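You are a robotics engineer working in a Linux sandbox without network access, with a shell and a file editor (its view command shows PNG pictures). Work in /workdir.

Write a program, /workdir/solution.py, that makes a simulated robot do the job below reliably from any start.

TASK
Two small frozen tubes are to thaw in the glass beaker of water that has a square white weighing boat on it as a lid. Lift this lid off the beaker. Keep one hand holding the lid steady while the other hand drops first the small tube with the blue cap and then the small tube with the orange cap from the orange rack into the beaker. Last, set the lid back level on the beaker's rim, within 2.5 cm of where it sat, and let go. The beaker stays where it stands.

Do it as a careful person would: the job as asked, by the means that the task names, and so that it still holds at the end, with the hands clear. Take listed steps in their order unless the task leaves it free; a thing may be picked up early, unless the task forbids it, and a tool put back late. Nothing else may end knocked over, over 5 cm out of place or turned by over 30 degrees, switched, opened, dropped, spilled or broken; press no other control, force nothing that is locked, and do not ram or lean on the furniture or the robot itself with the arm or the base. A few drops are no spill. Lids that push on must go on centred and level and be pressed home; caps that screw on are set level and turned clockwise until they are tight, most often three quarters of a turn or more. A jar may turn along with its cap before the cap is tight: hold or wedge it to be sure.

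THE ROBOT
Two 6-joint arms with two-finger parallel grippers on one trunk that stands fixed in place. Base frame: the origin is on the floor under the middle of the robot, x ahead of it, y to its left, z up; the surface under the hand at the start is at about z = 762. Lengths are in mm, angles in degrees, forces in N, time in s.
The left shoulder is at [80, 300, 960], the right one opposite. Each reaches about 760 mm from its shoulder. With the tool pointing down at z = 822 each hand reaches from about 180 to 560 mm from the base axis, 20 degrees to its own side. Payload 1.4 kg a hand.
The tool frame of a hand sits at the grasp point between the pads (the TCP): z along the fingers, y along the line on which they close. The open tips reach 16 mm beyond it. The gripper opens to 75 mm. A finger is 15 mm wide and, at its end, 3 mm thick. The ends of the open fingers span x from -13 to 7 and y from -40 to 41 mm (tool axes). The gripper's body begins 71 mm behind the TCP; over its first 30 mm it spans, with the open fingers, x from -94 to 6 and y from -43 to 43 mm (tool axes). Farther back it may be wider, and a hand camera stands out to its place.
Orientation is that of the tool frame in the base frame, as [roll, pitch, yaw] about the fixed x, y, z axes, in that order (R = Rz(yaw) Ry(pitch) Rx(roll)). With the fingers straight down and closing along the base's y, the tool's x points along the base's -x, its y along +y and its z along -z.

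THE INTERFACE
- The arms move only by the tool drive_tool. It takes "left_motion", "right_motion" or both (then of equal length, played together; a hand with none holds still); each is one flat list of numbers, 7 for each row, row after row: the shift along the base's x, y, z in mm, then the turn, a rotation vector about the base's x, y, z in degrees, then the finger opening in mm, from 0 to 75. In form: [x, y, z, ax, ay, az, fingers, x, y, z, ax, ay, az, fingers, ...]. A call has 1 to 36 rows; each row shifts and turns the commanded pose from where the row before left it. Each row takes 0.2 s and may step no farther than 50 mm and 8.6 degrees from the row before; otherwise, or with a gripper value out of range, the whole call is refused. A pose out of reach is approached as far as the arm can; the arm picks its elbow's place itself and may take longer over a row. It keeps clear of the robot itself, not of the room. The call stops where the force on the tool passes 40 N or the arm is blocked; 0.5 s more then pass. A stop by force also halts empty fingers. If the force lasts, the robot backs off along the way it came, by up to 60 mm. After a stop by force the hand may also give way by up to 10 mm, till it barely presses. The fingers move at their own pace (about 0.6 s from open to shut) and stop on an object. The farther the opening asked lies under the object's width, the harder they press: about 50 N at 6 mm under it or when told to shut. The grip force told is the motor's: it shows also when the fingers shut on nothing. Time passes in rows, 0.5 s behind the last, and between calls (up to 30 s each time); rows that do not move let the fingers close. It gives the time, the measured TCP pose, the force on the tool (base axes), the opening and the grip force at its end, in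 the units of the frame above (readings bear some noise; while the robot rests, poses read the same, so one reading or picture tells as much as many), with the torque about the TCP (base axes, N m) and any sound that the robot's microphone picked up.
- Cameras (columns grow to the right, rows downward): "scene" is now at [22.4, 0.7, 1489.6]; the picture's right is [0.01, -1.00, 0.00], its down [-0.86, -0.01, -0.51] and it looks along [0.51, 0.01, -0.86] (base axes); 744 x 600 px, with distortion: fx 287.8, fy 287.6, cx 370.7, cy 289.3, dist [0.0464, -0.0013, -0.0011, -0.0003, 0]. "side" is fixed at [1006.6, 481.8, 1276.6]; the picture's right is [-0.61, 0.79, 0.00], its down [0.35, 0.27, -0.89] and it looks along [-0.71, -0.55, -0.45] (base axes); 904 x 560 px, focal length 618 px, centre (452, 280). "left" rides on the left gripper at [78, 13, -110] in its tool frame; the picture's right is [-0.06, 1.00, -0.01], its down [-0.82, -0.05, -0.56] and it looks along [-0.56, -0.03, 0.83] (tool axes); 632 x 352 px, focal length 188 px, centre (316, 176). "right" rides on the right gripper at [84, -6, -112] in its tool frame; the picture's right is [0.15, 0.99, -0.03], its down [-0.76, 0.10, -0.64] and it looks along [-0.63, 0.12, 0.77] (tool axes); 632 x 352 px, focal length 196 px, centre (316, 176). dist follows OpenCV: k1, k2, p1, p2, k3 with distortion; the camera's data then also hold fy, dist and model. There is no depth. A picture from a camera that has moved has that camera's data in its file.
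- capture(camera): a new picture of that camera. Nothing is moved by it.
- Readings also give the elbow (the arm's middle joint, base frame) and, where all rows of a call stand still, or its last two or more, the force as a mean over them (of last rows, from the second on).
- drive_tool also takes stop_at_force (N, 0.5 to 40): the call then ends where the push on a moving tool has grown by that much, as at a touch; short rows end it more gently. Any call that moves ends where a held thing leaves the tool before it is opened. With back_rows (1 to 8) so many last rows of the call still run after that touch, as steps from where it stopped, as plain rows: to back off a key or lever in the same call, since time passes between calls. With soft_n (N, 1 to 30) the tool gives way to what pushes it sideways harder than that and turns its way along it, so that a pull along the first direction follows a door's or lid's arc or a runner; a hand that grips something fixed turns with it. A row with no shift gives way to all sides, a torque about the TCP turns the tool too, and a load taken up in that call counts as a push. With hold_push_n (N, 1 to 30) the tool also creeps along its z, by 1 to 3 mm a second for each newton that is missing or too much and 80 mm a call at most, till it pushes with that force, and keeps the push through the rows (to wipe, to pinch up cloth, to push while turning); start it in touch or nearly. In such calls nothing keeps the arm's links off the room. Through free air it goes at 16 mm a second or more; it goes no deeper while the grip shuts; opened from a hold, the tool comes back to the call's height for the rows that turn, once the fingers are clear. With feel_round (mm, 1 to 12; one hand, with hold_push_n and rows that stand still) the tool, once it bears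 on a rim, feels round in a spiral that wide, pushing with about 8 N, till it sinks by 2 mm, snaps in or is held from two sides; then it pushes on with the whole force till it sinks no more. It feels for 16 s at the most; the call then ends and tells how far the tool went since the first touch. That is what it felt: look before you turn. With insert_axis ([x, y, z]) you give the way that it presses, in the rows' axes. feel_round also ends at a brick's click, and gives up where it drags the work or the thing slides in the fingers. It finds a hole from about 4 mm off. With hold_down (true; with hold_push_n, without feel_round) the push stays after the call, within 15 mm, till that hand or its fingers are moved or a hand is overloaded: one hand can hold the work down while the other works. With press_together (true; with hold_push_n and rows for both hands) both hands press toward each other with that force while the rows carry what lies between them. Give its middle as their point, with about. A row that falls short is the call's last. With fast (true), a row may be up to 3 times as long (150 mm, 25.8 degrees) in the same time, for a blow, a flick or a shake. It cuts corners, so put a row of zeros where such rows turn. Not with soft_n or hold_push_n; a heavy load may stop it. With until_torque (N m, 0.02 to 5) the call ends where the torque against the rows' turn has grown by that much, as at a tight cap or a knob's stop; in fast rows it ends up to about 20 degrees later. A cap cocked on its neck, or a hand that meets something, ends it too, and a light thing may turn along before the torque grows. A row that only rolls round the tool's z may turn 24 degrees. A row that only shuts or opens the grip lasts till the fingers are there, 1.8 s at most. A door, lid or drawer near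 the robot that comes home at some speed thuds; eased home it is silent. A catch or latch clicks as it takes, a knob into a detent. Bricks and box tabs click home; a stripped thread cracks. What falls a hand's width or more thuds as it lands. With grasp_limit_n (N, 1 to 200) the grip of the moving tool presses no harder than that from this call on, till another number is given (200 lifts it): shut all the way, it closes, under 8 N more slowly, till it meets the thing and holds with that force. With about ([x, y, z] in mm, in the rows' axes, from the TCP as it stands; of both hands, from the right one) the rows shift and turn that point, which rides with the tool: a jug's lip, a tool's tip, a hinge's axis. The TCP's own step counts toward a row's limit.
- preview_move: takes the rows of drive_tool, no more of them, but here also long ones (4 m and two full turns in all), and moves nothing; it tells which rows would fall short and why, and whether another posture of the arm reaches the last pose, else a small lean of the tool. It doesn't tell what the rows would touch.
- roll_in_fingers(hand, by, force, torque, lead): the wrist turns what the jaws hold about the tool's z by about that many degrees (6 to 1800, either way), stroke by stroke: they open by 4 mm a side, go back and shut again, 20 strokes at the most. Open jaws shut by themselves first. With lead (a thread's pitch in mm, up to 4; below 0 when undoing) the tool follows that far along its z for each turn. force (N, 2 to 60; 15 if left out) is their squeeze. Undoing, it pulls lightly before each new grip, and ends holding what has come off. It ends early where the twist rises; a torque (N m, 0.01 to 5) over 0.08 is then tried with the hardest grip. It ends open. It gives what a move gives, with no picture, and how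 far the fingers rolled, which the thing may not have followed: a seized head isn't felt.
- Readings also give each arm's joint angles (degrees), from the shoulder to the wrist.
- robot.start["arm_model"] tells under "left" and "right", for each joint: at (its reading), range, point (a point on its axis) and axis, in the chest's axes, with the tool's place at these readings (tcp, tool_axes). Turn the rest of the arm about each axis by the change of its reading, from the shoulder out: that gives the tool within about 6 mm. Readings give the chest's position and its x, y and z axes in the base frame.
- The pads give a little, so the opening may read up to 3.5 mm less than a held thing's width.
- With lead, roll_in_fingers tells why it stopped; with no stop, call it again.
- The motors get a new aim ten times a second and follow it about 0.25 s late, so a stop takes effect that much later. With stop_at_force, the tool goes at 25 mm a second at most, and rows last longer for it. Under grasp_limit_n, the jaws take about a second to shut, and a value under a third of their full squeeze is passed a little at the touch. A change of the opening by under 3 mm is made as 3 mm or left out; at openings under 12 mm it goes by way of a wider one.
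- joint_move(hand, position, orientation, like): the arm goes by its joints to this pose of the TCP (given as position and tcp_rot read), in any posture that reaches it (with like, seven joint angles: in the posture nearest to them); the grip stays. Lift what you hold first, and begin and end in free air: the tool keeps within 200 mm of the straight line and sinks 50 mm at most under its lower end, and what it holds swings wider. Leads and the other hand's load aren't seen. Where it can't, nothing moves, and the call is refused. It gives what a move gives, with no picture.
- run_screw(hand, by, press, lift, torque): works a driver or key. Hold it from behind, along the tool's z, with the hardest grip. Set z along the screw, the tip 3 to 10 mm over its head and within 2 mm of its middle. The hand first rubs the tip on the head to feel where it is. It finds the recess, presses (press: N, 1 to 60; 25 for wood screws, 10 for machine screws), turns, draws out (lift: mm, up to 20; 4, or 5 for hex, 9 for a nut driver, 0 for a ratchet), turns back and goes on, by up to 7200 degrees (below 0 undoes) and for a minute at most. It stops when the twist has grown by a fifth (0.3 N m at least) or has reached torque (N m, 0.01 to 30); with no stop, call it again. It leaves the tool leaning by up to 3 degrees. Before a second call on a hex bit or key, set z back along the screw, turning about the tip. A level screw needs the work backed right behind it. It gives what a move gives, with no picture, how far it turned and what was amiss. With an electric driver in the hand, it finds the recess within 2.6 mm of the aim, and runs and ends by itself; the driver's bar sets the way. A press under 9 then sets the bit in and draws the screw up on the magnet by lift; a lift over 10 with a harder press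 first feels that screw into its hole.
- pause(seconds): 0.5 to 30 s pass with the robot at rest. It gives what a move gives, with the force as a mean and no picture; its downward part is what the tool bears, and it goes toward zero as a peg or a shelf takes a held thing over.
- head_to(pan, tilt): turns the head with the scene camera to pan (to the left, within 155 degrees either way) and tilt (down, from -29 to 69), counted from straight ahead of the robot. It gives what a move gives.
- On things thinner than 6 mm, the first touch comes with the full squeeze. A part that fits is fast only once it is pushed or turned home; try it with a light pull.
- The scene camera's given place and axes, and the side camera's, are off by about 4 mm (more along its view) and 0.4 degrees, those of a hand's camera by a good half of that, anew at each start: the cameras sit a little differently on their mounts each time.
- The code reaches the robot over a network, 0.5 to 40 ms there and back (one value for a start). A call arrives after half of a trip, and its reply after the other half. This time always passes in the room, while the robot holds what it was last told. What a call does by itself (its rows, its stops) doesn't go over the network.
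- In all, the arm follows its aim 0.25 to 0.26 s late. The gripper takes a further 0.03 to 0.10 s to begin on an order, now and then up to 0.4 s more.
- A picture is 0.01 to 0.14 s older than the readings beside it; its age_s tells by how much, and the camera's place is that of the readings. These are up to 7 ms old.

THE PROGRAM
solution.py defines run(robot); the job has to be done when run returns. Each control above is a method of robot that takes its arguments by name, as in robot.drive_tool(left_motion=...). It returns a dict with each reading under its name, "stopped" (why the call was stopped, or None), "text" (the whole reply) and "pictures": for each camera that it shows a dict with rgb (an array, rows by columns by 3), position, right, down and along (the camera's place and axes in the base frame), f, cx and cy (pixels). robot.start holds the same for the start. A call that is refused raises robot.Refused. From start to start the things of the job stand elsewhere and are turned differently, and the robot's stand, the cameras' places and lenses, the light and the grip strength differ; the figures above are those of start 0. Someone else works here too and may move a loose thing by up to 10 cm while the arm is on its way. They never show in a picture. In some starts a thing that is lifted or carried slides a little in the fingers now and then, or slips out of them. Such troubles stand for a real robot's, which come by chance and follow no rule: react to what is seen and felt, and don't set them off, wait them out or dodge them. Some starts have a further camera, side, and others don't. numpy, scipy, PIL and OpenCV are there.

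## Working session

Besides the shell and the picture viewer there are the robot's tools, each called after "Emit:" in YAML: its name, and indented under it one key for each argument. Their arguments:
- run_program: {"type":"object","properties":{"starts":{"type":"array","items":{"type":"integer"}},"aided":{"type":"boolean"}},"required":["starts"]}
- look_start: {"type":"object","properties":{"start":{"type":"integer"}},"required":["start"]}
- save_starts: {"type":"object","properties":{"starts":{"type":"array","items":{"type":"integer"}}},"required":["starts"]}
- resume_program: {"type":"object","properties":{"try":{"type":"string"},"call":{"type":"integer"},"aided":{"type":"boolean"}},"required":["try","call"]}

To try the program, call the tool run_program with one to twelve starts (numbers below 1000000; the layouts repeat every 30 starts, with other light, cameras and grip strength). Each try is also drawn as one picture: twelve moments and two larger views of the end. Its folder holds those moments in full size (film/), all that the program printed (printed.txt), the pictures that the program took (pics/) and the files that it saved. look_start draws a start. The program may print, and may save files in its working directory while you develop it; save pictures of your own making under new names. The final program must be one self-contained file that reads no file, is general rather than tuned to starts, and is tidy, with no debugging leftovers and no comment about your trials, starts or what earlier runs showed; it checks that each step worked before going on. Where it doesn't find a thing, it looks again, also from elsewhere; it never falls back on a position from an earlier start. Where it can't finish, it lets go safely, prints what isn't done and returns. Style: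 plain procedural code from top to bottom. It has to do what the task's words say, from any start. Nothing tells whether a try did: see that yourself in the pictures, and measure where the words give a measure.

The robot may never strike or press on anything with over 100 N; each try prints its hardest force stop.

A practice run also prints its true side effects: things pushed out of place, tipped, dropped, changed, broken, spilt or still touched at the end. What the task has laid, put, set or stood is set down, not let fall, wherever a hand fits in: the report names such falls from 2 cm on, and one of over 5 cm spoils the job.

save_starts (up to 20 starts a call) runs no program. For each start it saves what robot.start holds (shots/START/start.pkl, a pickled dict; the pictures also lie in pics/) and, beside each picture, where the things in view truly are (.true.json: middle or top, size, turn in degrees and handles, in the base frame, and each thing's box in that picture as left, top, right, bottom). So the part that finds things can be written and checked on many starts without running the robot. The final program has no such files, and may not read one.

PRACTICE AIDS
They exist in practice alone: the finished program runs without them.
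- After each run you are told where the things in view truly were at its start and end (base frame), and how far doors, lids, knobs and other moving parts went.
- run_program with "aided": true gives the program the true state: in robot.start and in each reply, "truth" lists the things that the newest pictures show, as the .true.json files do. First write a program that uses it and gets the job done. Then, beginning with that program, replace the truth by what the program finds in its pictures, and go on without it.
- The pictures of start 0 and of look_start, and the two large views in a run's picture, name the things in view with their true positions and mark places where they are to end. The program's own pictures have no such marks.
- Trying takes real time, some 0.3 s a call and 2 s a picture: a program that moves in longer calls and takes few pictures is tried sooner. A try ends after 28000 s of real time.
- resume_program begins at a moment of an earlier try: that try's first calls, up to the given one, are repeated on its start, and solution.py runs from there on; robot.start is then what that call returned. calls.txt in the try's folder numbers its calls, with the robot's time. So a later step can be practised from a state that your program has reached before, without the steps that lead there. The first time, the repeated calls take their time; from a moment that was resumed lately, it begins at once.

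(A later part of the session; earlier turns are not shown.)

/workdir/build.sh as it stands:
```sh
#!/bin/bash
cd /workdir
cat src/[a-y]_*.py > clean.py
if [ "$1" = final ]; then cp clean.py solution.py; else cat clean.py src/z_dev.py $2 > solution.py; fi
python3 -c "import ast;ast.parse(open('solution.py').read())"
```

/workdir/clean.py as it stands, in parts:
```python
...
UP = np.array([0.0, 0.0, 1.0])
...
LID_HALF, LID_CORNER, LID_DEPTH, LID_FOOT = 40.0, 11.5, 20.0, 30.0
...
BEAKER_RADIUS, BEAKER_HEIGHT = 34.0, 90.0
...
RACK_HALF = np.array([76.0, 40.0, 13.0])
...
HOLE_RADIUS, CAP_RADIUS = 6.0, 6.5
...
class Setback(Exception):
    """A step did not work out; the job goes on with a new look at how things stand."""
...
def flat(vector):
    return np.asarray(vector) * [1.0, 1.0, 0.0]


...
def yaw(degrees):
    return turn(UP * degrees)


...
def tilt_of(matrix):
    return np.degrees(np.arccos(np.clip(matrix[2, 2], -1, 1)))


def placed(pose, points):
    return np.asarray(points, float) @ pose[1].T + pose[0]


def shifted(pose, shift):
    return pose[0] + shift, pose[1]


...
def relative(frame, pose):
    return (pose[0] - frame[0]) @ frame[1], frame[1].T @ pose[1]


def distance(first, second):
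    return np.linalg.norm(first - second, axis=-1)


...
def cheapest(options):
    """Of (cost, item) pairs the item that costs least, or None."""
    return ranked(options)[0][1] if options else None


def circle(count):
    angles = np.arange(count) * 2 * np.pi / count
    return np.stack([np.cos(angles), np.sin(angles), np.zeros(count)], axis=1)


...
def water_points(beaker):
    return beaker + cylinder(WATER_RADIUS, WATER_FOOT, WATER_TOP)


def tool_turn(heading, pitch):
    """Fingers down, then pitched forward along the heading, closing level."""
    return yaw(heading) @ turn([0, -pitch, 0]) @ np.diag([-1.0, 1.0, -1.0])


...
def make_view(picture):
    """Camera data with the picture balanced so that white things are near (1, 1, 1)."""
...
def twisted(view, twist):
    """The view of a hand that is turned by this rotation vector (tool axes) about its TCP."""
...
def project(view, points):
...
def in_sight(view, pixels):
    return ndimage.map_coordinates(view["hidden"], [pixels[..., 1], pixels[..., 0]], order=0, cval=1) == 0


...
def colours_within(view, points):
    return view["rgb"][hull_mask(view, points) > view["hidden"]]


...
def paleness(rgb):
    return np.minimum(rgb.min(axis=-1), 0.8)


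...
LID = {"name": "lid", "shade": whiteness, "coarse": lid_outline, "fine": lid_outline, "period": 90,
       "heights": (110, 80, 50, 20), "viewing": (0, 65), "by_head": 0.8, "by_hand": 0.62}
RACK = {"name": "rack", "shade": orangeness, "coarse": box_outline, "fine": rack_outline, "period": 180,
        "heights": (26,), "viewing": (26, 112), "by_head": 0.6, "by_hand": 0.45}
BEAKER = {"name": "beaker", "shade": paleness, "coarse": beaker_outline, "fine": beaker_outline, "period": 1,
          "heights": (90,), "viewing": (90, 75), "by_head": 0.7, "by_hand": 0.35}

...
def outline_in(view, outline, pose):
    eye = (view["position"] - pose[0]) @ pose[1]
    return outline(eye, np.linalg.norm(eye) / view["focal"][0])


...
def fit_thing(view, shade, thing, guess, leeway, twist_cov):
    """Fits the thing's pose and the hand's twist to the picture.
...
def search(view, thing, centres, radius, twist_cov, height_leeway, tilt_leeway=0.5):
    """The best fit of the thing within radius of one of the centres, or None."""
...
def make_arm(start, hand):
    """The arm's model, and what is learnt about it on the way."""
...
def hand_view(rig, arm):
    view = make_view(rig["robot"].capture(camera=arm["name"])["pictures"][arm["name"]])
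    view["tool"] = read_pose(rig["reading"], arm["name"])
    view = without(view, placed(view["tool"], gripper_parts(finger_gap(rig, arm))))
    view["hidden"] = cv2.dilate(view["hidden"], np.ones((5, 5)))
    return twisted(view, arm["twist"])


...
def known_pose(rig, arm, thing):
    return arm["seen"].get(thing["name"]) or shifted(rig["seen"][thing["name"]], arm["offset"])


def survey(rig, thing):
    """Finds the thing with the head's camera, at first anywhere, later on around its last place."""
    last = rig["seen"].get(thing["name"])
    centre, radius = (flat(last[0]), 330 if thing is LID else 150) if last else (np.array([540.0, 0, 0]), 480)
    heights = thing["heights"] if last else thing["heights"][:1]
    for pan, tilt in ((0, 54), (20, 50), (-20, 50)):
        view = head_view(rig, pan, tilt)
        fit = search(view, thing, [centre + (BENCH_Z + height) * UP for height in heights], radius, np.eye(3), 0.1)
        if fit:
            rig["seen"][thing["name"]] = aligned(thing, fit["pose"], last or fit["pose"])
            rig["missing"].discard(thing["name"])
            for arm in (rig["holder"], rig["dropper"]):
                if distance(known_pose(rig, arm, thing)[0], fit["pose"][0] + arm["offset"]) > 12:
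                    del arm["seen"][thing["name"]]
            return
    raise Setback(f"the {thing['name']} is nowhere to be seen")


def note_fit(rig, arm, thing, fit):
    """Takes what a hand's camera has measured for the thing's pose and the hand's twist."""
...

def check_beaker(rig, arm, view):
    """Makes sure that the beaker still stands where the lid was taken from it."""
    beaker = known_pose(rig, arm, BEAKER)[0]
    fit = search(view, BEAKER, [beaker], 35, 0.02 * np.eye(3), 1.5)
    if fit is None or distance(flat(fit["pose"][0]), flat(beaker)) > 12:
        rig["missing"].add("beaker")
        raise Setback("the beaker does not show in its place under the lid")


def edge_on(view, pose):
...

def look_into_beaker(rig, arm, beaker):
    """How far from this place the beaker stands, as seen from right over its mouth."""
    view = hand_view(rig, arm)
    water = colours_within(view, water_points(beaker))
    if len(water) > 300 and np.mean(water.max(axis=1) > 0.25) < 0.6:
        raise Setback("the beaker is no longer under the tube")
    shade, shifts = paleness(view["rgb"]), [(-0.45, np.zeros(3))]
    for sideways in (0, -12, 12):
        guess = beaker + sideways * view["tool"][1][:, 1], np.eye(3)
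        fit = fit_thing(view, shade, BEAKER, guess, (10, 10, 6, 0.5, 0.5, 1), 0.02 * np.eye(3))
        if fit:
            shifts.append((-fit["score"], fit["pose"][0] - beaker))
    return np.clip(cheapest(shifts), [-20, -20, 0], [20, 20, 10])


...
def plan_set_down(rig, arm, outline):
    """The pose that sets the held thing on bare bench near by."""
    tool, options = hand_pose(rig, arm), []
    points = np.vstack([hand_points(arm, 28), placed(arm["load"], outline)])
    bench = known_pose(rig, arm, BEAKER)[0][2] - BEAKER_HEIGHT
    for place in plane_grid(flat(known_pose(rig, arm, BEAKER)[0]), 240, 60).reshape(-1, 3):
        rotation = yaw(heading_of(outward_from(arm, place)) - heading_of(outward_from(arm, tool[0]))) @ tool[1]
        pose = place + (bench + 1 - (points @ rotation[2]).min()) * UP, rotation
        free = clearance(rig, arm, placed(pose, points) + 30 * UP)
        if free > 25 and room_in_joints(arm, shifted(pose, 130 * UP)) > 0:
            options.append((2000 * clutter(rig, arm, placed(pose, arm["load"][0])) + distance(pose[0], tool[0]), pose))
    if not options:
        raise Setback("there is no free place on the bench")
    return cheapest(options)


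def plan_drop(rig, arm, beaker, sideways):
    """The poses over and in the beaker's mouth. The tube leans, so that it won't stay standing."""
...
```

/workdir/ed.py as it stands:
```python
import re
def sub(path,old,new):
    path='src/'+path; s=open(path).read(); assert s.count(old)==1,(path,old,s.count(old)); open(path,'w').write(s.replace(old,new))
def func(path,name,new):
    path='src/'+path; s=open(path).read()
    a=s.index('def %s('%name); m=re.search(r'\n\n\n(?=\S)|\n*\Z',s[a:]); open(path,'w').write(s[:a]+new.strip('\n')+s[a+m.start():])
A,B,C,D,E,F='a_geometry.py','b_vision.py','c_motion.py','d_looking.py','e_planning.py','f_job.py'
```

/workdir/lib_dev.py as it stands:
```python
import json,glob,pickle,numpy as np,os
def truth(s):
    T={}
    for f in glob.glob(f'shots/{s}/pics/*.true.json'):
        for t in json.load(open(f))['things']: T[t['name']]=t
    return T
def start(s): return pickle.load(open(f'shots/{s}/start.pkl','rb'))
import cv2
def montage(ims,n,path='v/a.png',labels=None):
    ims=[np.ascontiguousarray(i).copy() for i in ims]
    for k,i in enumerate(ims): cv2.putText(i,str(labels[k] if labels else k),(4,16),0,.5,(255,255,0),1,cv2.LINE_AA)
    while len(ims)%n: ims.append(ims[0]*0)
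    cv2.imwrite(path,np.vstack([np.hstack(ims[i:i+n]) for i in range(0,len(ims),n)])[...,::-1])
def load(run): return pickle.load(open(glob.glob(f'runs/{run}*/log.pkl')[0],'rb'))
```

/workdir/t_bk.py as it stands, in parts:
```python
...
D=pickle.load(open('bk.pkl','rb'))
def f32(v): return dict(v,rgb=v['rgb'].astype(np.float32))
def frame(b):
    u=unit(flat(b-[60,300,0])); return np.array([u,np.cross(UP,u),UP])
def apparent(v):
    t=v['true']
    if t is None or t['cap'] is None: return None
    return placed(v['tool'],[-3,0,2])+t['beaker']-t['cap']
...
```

```bash
cd /workdir && python3 - <<'E'
from t_bk import *
ims=[];lab=[]
pick=[c for c in D if c['name'] in('022_23_31','016_154_77','011_67_46','013_104_64','017_160_33','011_79_70')]+[c for c in D if c['name'].startswith('020')][::6]
for c in pick:
    v=f32(c['views'][0]); guess=c['B'] if '022' not in c['name'] else np.array([542.7,-225.7,853.4])
    f=search(v,BEAKER,[guess+r*UP for r in (0,-14,14)],60,.02*np.eye(3),10)
    m=project(v,f['pose'][0]-45*UP); K=-3.0; W,H=260,340
    im=cv2.warpAffine(np.clip(v['rgb']*230,0,255).astype(np.uint8),np.array([[K,0,W/2-K*m[0]],[0,K,H/2-K*m[1]]]),(W,H),flags=cv2.INTER_CUBIC)
    uv=project(v,np.vstack([placed(f['pose'],outline_in(v,beaker_outline,f['pose'])[0]),f['pose'][0]+circle(24)*34]))
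    for u in (uv-m)*K+[W/2,H/2]: cv2.circle(im,(int(u[0]*8),int(u[1]*8)),6,(0,255,0),-1,cv2.LINE_AA,3)
    ims.append(im); lab.append(c['name']+' %.2f'%f['score'])
montage(ims,5,labels=lab)
E
```

```text
(no output)
```

View /workdir/v/a.png

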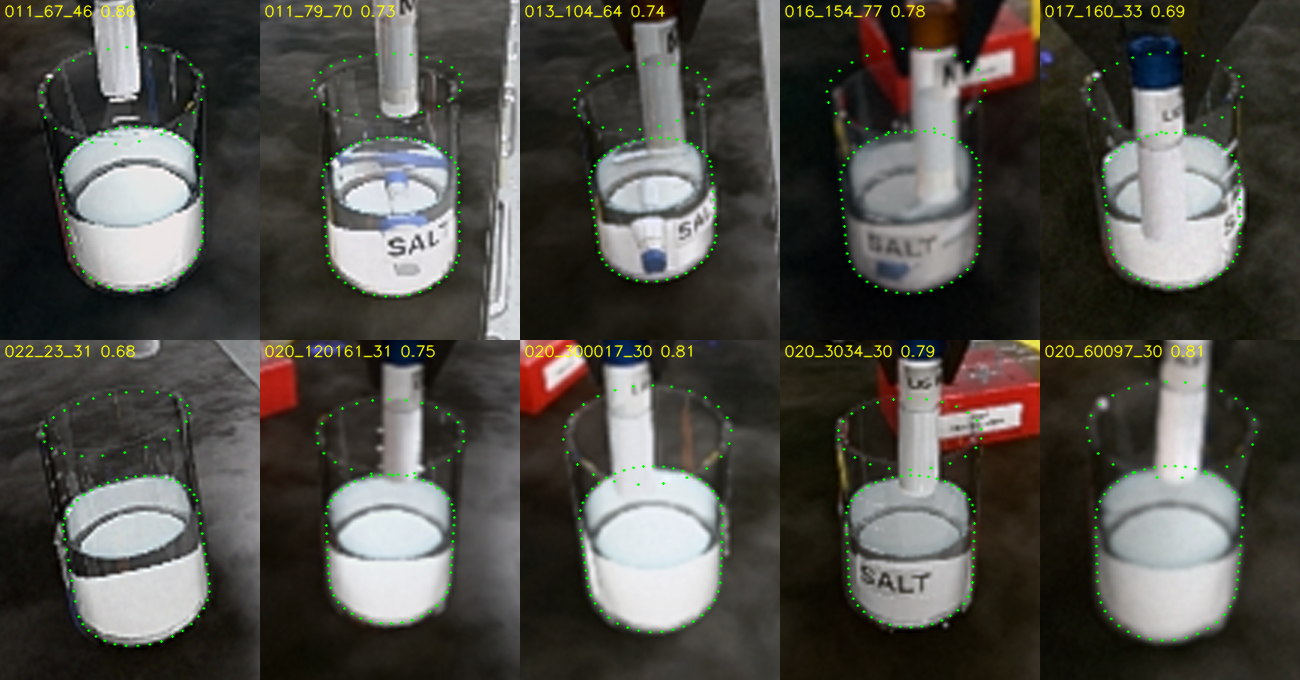

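```bash
cd /workdir && cat > t_bk2.py <<'E'
from t_bk import *
rng=np.random.default_rng(0)
# reference fits
REF={}
for c in D:
    v=f32(c['views'][0]); guess=c['B'] if '022' not in c['name'] else np.array([542.7,-225.7,853.4])
    REF[c['name']]=search(v,BEAKER,[guess+r*UP for r in (0,-14,14)],60,.02*np.eye(3),5)['pose'][0]
pickle.dump(REF,open('bkref.pkl','wb'))
for lz in (3,5,7):
    R=[]
    for c in D:
        v=f32(c['views'][0]); A=apparent(v)
        if A is None or abs(v['true']['cap'][2]-v['true']['mid'][2])<18: continue
        guess=c['B'] if '022' not in c['name'] else np.array([542.7,-225.7,853.4])
        f=search(v,BEAKER,[guess],80,.02*np.eye(3),lz); R.append(np.r_[frame(A)@(f['pose'][0]-A),100*f['score']])
    R=np.array(R); print('single height lz',lz,R.mean(0),R.std(0),np.abs(R).max(0),R[-1],np.sort(R[:,3])[:4])
E
time python3 t_bk2.py
cat > t_lay.py <<'E'
from lib_dev import *
out=[]
for s in range(30):
    try: T=truth(s); b=np.array(T['salt beaker']['centre']); out.append((round(np.hypot(b[0]-80,b[1]-300)),s))
    except Exception as e: pass
print(sorted(out))
E
python3 t_lay.py
```

```text
single height lz 3 [ 0.9 -2.3 -1.  70.3] [3.8 4.6 3.7 9.7] [12.3 12.1 11.6 92.5] [-4.9  3.6  6.  38.4] [38.4 47.8 50.  55.5]
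single height lz 5 [ 0.5 -3.4 -0.1 71.8] [4.4 9.5 4.4 9.5] [11.  66.4 13.6 90.7] [ 10.7 -66.4  13.6  47.8] [47.8 49.6 49.9 55.2]
single height lz 7 [-0.7 -2.2  0.8 73.5] [4.7 4.6 4.3 9.7] [10.1 11.9 11.2 88.9] [ 0.3  1.1  2.2 52.4] [40.4 49.6 52.4 55.3]
[(489, 5), (510, 16), (557, 15), (592, 12), (596, 13), (603, 2), (609, 17), (615, 7), (619, 1), (634, 11), (638, 4), (642, 10), (654, 9), (664, 6), (667, 8), (674, 3), (681, 0), (689, 14), (707, 19), (735, 18)]
real	0m52.464s
user	0m52.067s
sys	0m0.197s
```

```bash
cd /workdir && cat > t_bk3.py <<'E'
from t_bk import *
from multiprocessing import Pool
REF=pickle.load(open('bkref.pkl','rb'))
BEAKER['by_hand']=0.3
def one(a):
    k,rises,lz,n=a; c=D[k]; rng=np.random.default_rng(k); out=[]
    v0=f32(c['views'][0]); ref=REF[c['name']]; uv=project(v0,ref-65*UP)
    for _ in range(n):
        v=twisted(v0,rng.normal(size=3)*[1.5,2,1.5]); g=ref+rng.uniform(-1,1,3)*[22,22,15]
        f=search(v,BEAKER,[g+r*UP for r in rises],70,.02*np.eye(3),lz)
        out.append((c['name'],np.linalg.norm(project(v,f['pose'][0]-65*UP)-uv),f['score']) if f else (c['name'],99,0))
    return out
if __name__=='__main__':
  ks=list(range(0,len(D),2))
  for rises,lz in (((0,),1.5),((0,-11,11),5),((0,-8,8,-16,16),4)):
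    with Pool(2) as p: R=sum(p.map(one,[(k,rises,lz,1) for k in ks]+[(len(D)-1,rises,lz,12)]),[])
    good=[r for r in R if r[1]<3.5]; bad=[(r[0],round(r[1]),round(r[2],2)) for r in R if r[1]>=3.5]
    print(rises,lz,len(R),'good scores',np.sort([r[2] for r in good])[:8]*100,'bad',bad, 'own',np.array([r[2] for r in R[-12:]])*100)
E
time python3 t_bk3.py
```

```text
(0,) 1.5 74 good scores [36.3 40.4 42.4 42.5 42.5 46.2 47.6 49.8] bad [('007_31_32', 18, np.float64(0.42)), ('011_63_30', 20, np.float64(0.48)), ('011_67_83', 20, np.float64(0.52)), ('013_98_30', 20, np.float64(0.55)), ('015_121_31', 17, np.float64(0.38)), ('018_160_30', 19, np.float64(0.58)), ('018_187_67', 30, np.float64(0.55)), ('022_23_31', 41, np.float64(0.35)), ('022_23_31', 22, np.float64(0.33))] own [56.6 79.5 63.8 55.1 68.3 62.8 35.  47.6 66.3 33.1 73.9 55.5]
(0, -11, 11) 5 74 good scores [61.6 66.3 69.8 69.8 70.3 71.5 71.6 71.8] bad [] own [75.6 79.4 74.6 79.4 75.4 74.  74.  77.6 79.2 75.5 75.  73.6]
(0, -8, 8, -16, 16) 4 74 good scores [66.1 67.8 67.9 70.1 70.2 70.3 71.8 71.8] bad [] own [73.8 79.4 75.5 79.6 77.4 75.5 81.2 82.9 75.6 78.5 67.9 78.7]
real	0m36.731s
user	1m2.875s
sys	0m0.401s
```

```bash
cd /workdir && cat > t_bk4.py <<'E'
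from t_bk import *
from multiprocessing import Pool
def starts(kind,v):
    y=v['tool'][1][:,1]; u=np.cross(y,UP)
    if kind=='old': return [k*y for k in (0,-12,12)]
    if kind=='cross': return [0*y]+[s*12*a for a in (y,u,UP) for s in (-1,1)]
    if kind=='base': return [0*y]+[s*12*a for a in np.eye(3) for s in (-1,1)]
def one(a):
    k,kind,lz,amp=a; c=D[k]; rng=np.random.default_rng(k); out=[]
    if len(c['views'])<2: return out
    v=f32(c['views'][1]); A=apparent(v); true=A is not None and abs(v['true']['cap'][2]-v['true']['mid'][2])>15 and v['true']['cap'][2]>v['true']['beaker'][2]
    if not true: A=c['B']
    shade=paleness(v['rgb'])
    for _ in range(6 if '022' in c['name'] else 1):
        g=A+rng.uniform(-1,1,3)*amp
        fs=[fit_thing(v,shade,BEAKER,(g+s,np.eye(3)),(10,10,lz,.5,.5,1),.02*np.eye(3)) for s in starts(kind,v)]
        fs=[f for f in fs if f]
        if not fs: continue
        f=max(fs,key=lambda f:f['score'])
        out.append((c['name'],true,frame(A)@(f['pose'][0]-A),round(float(f['score']),2),round(180-tilt_of(v['tool'][1]))))
    return out
if __name__=='__main__':
 for amp in ([6,6,6],[18,18,10]):
  for kind,lz in (('old',6),('base',6),('base',3)):
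    with Pool(2) as p: R=sum(p.map(one,[(k,kind,lz,amp) for k in range(len(D))]),[])
    E=np.array([r[2] for r in R if r[1]])
    print(amp,kind,lz,len(R),len(E),'mean',E.mean(0),'sd',E.std(0),'max',np.abs(E).max(0),'low',[(r[3],r[4]) for r in sorted(R,key=lambda r:r[3])[:8]])
    print('    own',[(r[2],r[3]) for r in R[-3:]])
E
time python3 t_bk4.py
```

```text
[6, 6, 6] old 6 122 57 mean [ 1.9 -1.6 -1.1] sd [3.3 2.2 3.5] max [11.   5.5 10.5] low [(0.37, 50), (0.39, 73), (0.48, 72), (0.49, 53), (0.5, 52), (0.51, 53), (0.52, 52), (0.52, 53)]
    own [(array([ 2. , -5.4,  1. ]), 0.75), (array([ 2. , -5.5,  1.1]), 0.75), (array([ 2. , -5.4,  1. ]), 0.75)]
[6, 6, 6] base 6 122 57 mean [ 2.8 -1.7 -1.4] sd [3.8 2.2 4.6] max [14.7  5.4 23.9] low [(0.51, 50), (0.55, 52), (0.58, 52), (0.59, 52), (0.59, 53), (0.6, 53), (0.6, 53), (0.6, 53)]
    own [(array([ 2. , -5.4,  1.1]), 0.75), (array([ 2. , -5.4,  1.1]), 0.75), (array([ 2.1, -5.4,  1. ]), 0.75)]
[6, 6, 6] base 3 122 57 mean [ 2.1 -1.6 -1.2] sd [4.2 2.2 5. ] max [17.9  5.4 23.5] low [(0.5, 50), (0.52, 53), (0.54, 53), (0.54, 60), (0.58, 52), (0.58, 52), (0.59, 53), (0.59, 53)]
    own [(array([ 1.9, -5.4,  1. ]), 0.78), (array([ 1.9, -5.4,  1.1]), 0.75), (array([ 2.1, -5.4,  1. ]), 0.78)]
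[18, 18, 10] old 6 122 57 mean [ 2.8 -1.5 -1.7] sd [4.3 2.1 4. ] max [14.9  5.5 14.3] low [(0.16, 62), (0.3, 56), (0.32, 50), (0.38, 62), (0.39, 73), (0.4, 53), (0.41, 68), (0.42, 53)]
    own [(array([ 8. , -4.8, -0.6]), 0.67), (array([10.3, -4.6, -1. ]), 0.66), (array([-6.6, -1.8, -9.2]), 0.54)]
[18, 18, 10] base 6 122 57 mean [ 3.4 -1.5 -1.3] sd [4.5 2.4 3.5] max [15.2  9.9  8. ] low [(0.26, 62), (0.38, 68), (0.45, 73), (0.48, 53), (0.52, 52), (0.53, 57), (0.54, 50), (0.55, 60)]
    own [(array([ 8.3, -4.8, -0.7]), 0.59), (array([10.3, -4.6, -1. ]), 0.66), (array([ 1.8, -5.3,  1.1]), 0.69)]
[18, 18, 10] base 3 122 57 mean [ 2.3 -1.4 -1. ] sd [4.9 2.6 5.9] max [15.2 12.1 23.6] low [(0.26, 62), (0.35, 55), (0.36, 52), (0.38, 68), (0.45, 53), (0.46, 57), (0.46, 60), (0.5, 50)]
    own [(array([ 12.8, -12.1, -17.1]), 0.64), (array([ 2. , -5.4,  1.2]), 0.71), (array([-2.2, -3. ,  2. ]), 0.53)]
real	0m51.986s
user	1m39.404s
sys	0m0.462s
```

```bash
cd /workdir && grep -h "checked" runs/0{16,17,18,19,20,22}*/dev.txt | sed 's/^\[[0-9]*\] checked//' | tr '\n' '|'; echo; grep -n "BEAKER_HEIGHT\|RACK_HALF\[2\]" src/*.py | cut -c1-170
```

```text
 [1.1 0.7 0. ] [75, 17]| [-1.5 -0.9 0.1] [72, 50, 16]| [1.3 -1. 0.3] [64]| [-0.2 -2.6 0.7] [60]| [0.8 0.2 0.1] [70]| [26.2 4.4 0. ] [55, 57]| [-1.1 2. 0.4] [72]| [-0.8 -0.6 0. ] [70, 11]| [-0.5 -1.1 0.2] [69]| [-1.8 -0.6 -0.1] [78]| [1.3 0.8 -0.3] [70, 29, 33]| [1.2 -1.9 0.1] [64, 57]| [0. 0.8 0.1] [91, 18]|
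src/a_geometry.py:24:BEAKER_RADIUS, BEAKER_HEIGHT = 34.0, 90.0
src/b_vision.py:130:    axes, middle = np.eye(3), -RACK_HALF[2] * UP
src/d_looking.py:160:    return lying_tube(view, colour, flat(near) + (rack[2] - 2 * RACK_HALF[2] + CAP_RADIUS) * UP, 300)
src/e_planning.py:26:    return min(np.hypot(out - BEAKER_RADIUS + 1, np.maximum(up, 0)).min(), up.min() + BEAKER_HEIGHT,
src/e_planning.py:170:    bench = known_pose(rig, arm, BEAKER)[0][2] - BEAKER_HEIGHT
src/f_job.py:83:    elif rough[0][2] < known_pose(rig, arm, BEAKER)[0][2] - BEAKER_HEIGHT + 0.55 * LID_DEPTH:
src/f_job.py:179:        travel(rig, arm, viewing_pose(arm, beaker, BEAKER_HEIGHT, height))
```

```bash
cd /workdir && python3 - <<'E'
from ed import *
sub(B,'"by_head": 0.7, "by_hand": 0.35}','"by_head": 0.7, "by_hand": 0.52}')
func(D,'measure','''
def likely_places(rig, arm, thing):
    """Where a hand should see the thing. Its height seems to change with the arm's posture."""
    return [known_pose(rig, arm, thing)[0] + rise * UP for rise in (0, -11, 11)]


def measure(rig, arm, thing, view):
    """Finds a standing thing in a hand's view. Gives its pose, and the view as the hand is truly turned."""
    centres = likely_places(rig, arm, thing)
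    if thing is BEAKER:
        fit = search(view, thing, centres, 70, 0.02 * np.eye(3), 5)
    elif thing is LID and "lid" in rig["touched"]:
        fit = search(view, thing, centres[:1], 70, arm["twist_cov"], 15, 10)
    else:
        fit = search(view, thing, centres, 125, arm["twist_cov"], 8)
    return note_fit(rig, arm, thing, fit), twisted(view, fit["twist"])
''')
func(D,'check_beaker','''
def check_beaker(rig, arm, view):
    """Makes sure that the beaker still stands where the lid was taken from it."""
    centres = likely_places(rig, arm, BEAKER)
    fit = search(view, BEAKER, centres, 35, 0.02 * np.eye(3), 1.5)
    if fit is None or distance(flat(fit["pose"][0]), flat(centres[0])) > 12:
        rig["missing"].add("beaker")
        raise Setback("the beaker does not show in its place under the lid")
''')
func(D,'look_into_beaker','''
def look_into_beaker(rig, arm, beaker):
    """How far from this place the beaker stands, as seen from right over its mouth."""
    view = hand_view(rig, arm)
    shade, shifts = paleness(view["rgb"]), []
    for nudge in np.vstack([np.zeros(3), 12 * np.eye(3), -12 * np.eye(3)]):
        fit = fit_thing(view, shade, BEAKER, (beaker + nudge, np.eye(3)), (10, 10, 6, 0.5, 0.5, 1), 0.02 * np.eye(3))
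        if fit and fit["score"] > 0.47 - 0.02 * rig["setbacks"]:
            shifts.append((0.005 * distance(fit["pose"][0], beaker) - fit["score"], fit["pose"][0] - beaker))
    water = colours_within(view, water_points(beaker))
    if not shifts or len(water) > 300 and np.mean(water.max(axis=1) > 0.25) < 0.6:
        raise Setback("the beaker does not show under the tube")
    return np.clip(cheapest(shifts), [-20, -20, 0], [20, 20, 10])
''')
sub(D,'''def survey(rig, thing):''','''def bench_height(rig, arm):
    return known_pose(rig, arm, RACK)[0][2] - 2 * RACK_HALF[2]


def survey(rig, thing):''')
sub(D,'(rack[2] - 2 * RACK_HALF[2] + CAP_RADIUS) * UP','(bench_height(rig, arm) + CAP_RADIUS) * UP')
sub(E,'''    return min(np.hypot(out - BEAKER_RADIUS + 1, np.maximum(up, 0)).min(), up.min() + BEAKER_HEIGHT,
               np.linalg.norm(np.maximum(beyond, 0), axis=1).min())''','''    return min(points[:, 2].min() - bench_height(rig, arm), np.hypot(out - BEAKER_RADIUS + 1, np.maximum(up, 0)).min(),
               np.linalg.norm(np.maximum(beyond, 0), axis=1).min())''')
sub(E,'''    bench = known_pose(rig, arm, BEAKER)[0][2] - BEAKER_HEIGHT
''','')
sub(E,'place + (bench + 1 - ','place + (bench_height(rig, arm) + 1 - ')
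sub(F,'rough[0][2] < known_pose(rig, arm, BEAKER)[0][2] - BEAKER_HEIGHT + 0.55 * LID_DEPTH','rough[0][2] < bench_height(rig, arm) + 0.55 * LID_DEPTH')
E
./build.sh; python3 - <<'E'
# drop pitch and how much of the filling the camera sees in the close-up, against the beaker's distance
from lib_dev import *
from clean import *
np.set_printoptions(precision=1,suppress=True,linewidth=200)
for s in sorted(int(os.path.basename(d)) for d in glob.glob('shots/*'))[:40:2]:
    st=start(s); arm=make_arm(st,'left'); p=st['pictures']['left']; out=[]
    for r in (660,700,720,740,760):
        b=np.array([80,300,852.])+r*yaw(-42)[:,0]
        rig={'seen':{'beaker':(b,np.eye(3)),'rack':(np.array([500,180,788.]),yaw(140))},'dropper':arm}
        R=tool_turn(0,35); arm['load']=relative((-R@[-3,0,2],R),(np.zeros(3),np.eye(3)))
        try: over,drop=plan_drop(rig,arm,b,5)
        except Setback: out.append('--'); continue
        t=shifted(drop,15*UP); v=make_view(p); v['position']=placed(t,arm['camera'][0]); v['axes']=arm['camera'][1]@t[1].T
        pts=placed((b,np.eye(3)),outline_in(v,beaker_outline,(b,np.eye(3)))[0])
        out.append('p%.0f n%d z%.0f'%(180-tilt_of(t[1]),in_sight(v,project(v,pts)).sum(),drop[0][2]-b[2]))
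    print(s,'f',round(p['f']),'dip',round(np.degrees(np.arctan2(-arm['camera'][1][2,0],arm['camera'][1][2,2]))),out)
E
```

```text
0 f 188 dip 34 ['p52 n49 z18', 'p62 n41 z16', 'p68 n37 z15', 'p75 n35 z16', 'p82 n29 z26']
2 f 207 dip 41 ['p52 n35 z18', 'p62 n32 z16', 'p68 n31 z15', 'p75 n29 z16', 'p82 n24 z26']
4 f 211 dip 41 ['p52 n32 z18', 'p62 n29 z16', 'p68 n28 z15', 'p75 n26 z16', 'p82 n13 z26']
6 f 187 dip 35 ['p52 n49 z18', 'p62 n41 z16', 'p68 n38 z15', 'p75 n35 z16', 'p82 n29 z26']
8 f 175 dip 36 ['p52 n54 z18', 'p62 n44 z16', 'p68 n40 z15', 'p75 n37 z16', 'p82 n30 z26']
10 f 188 dip 37 ['p52 n43 z18', 'p62 n37 z16', 'p68 n36 z15', 'p75 n32 z16', 'p82 n28 z26']
12 f 185 dip 40 ['p52 n38 z18', 'p62 n33 z16', 'p68 n33 z15', 'p72 n31 z17', 'p82 n25 z26']
14 f 208 dip 38 ['p52 n38 z18', 'p62 n34 z16', 'p68 n33 z15', 'p75 n30 z16', 'p82 n25 z26']
16 f 189 dip 42 ['p52 n35 z18', 'p62 n31 z16', 'p68 n30 z15', 'p75 n28 z16', 'p82 n21 z26']
18 f 190 dip 39 ['p52 n40 z18', 'p62 n36 z16', 'p68 n35 z15', 'p75 n31 z16', 'p82 n26 z26']
```

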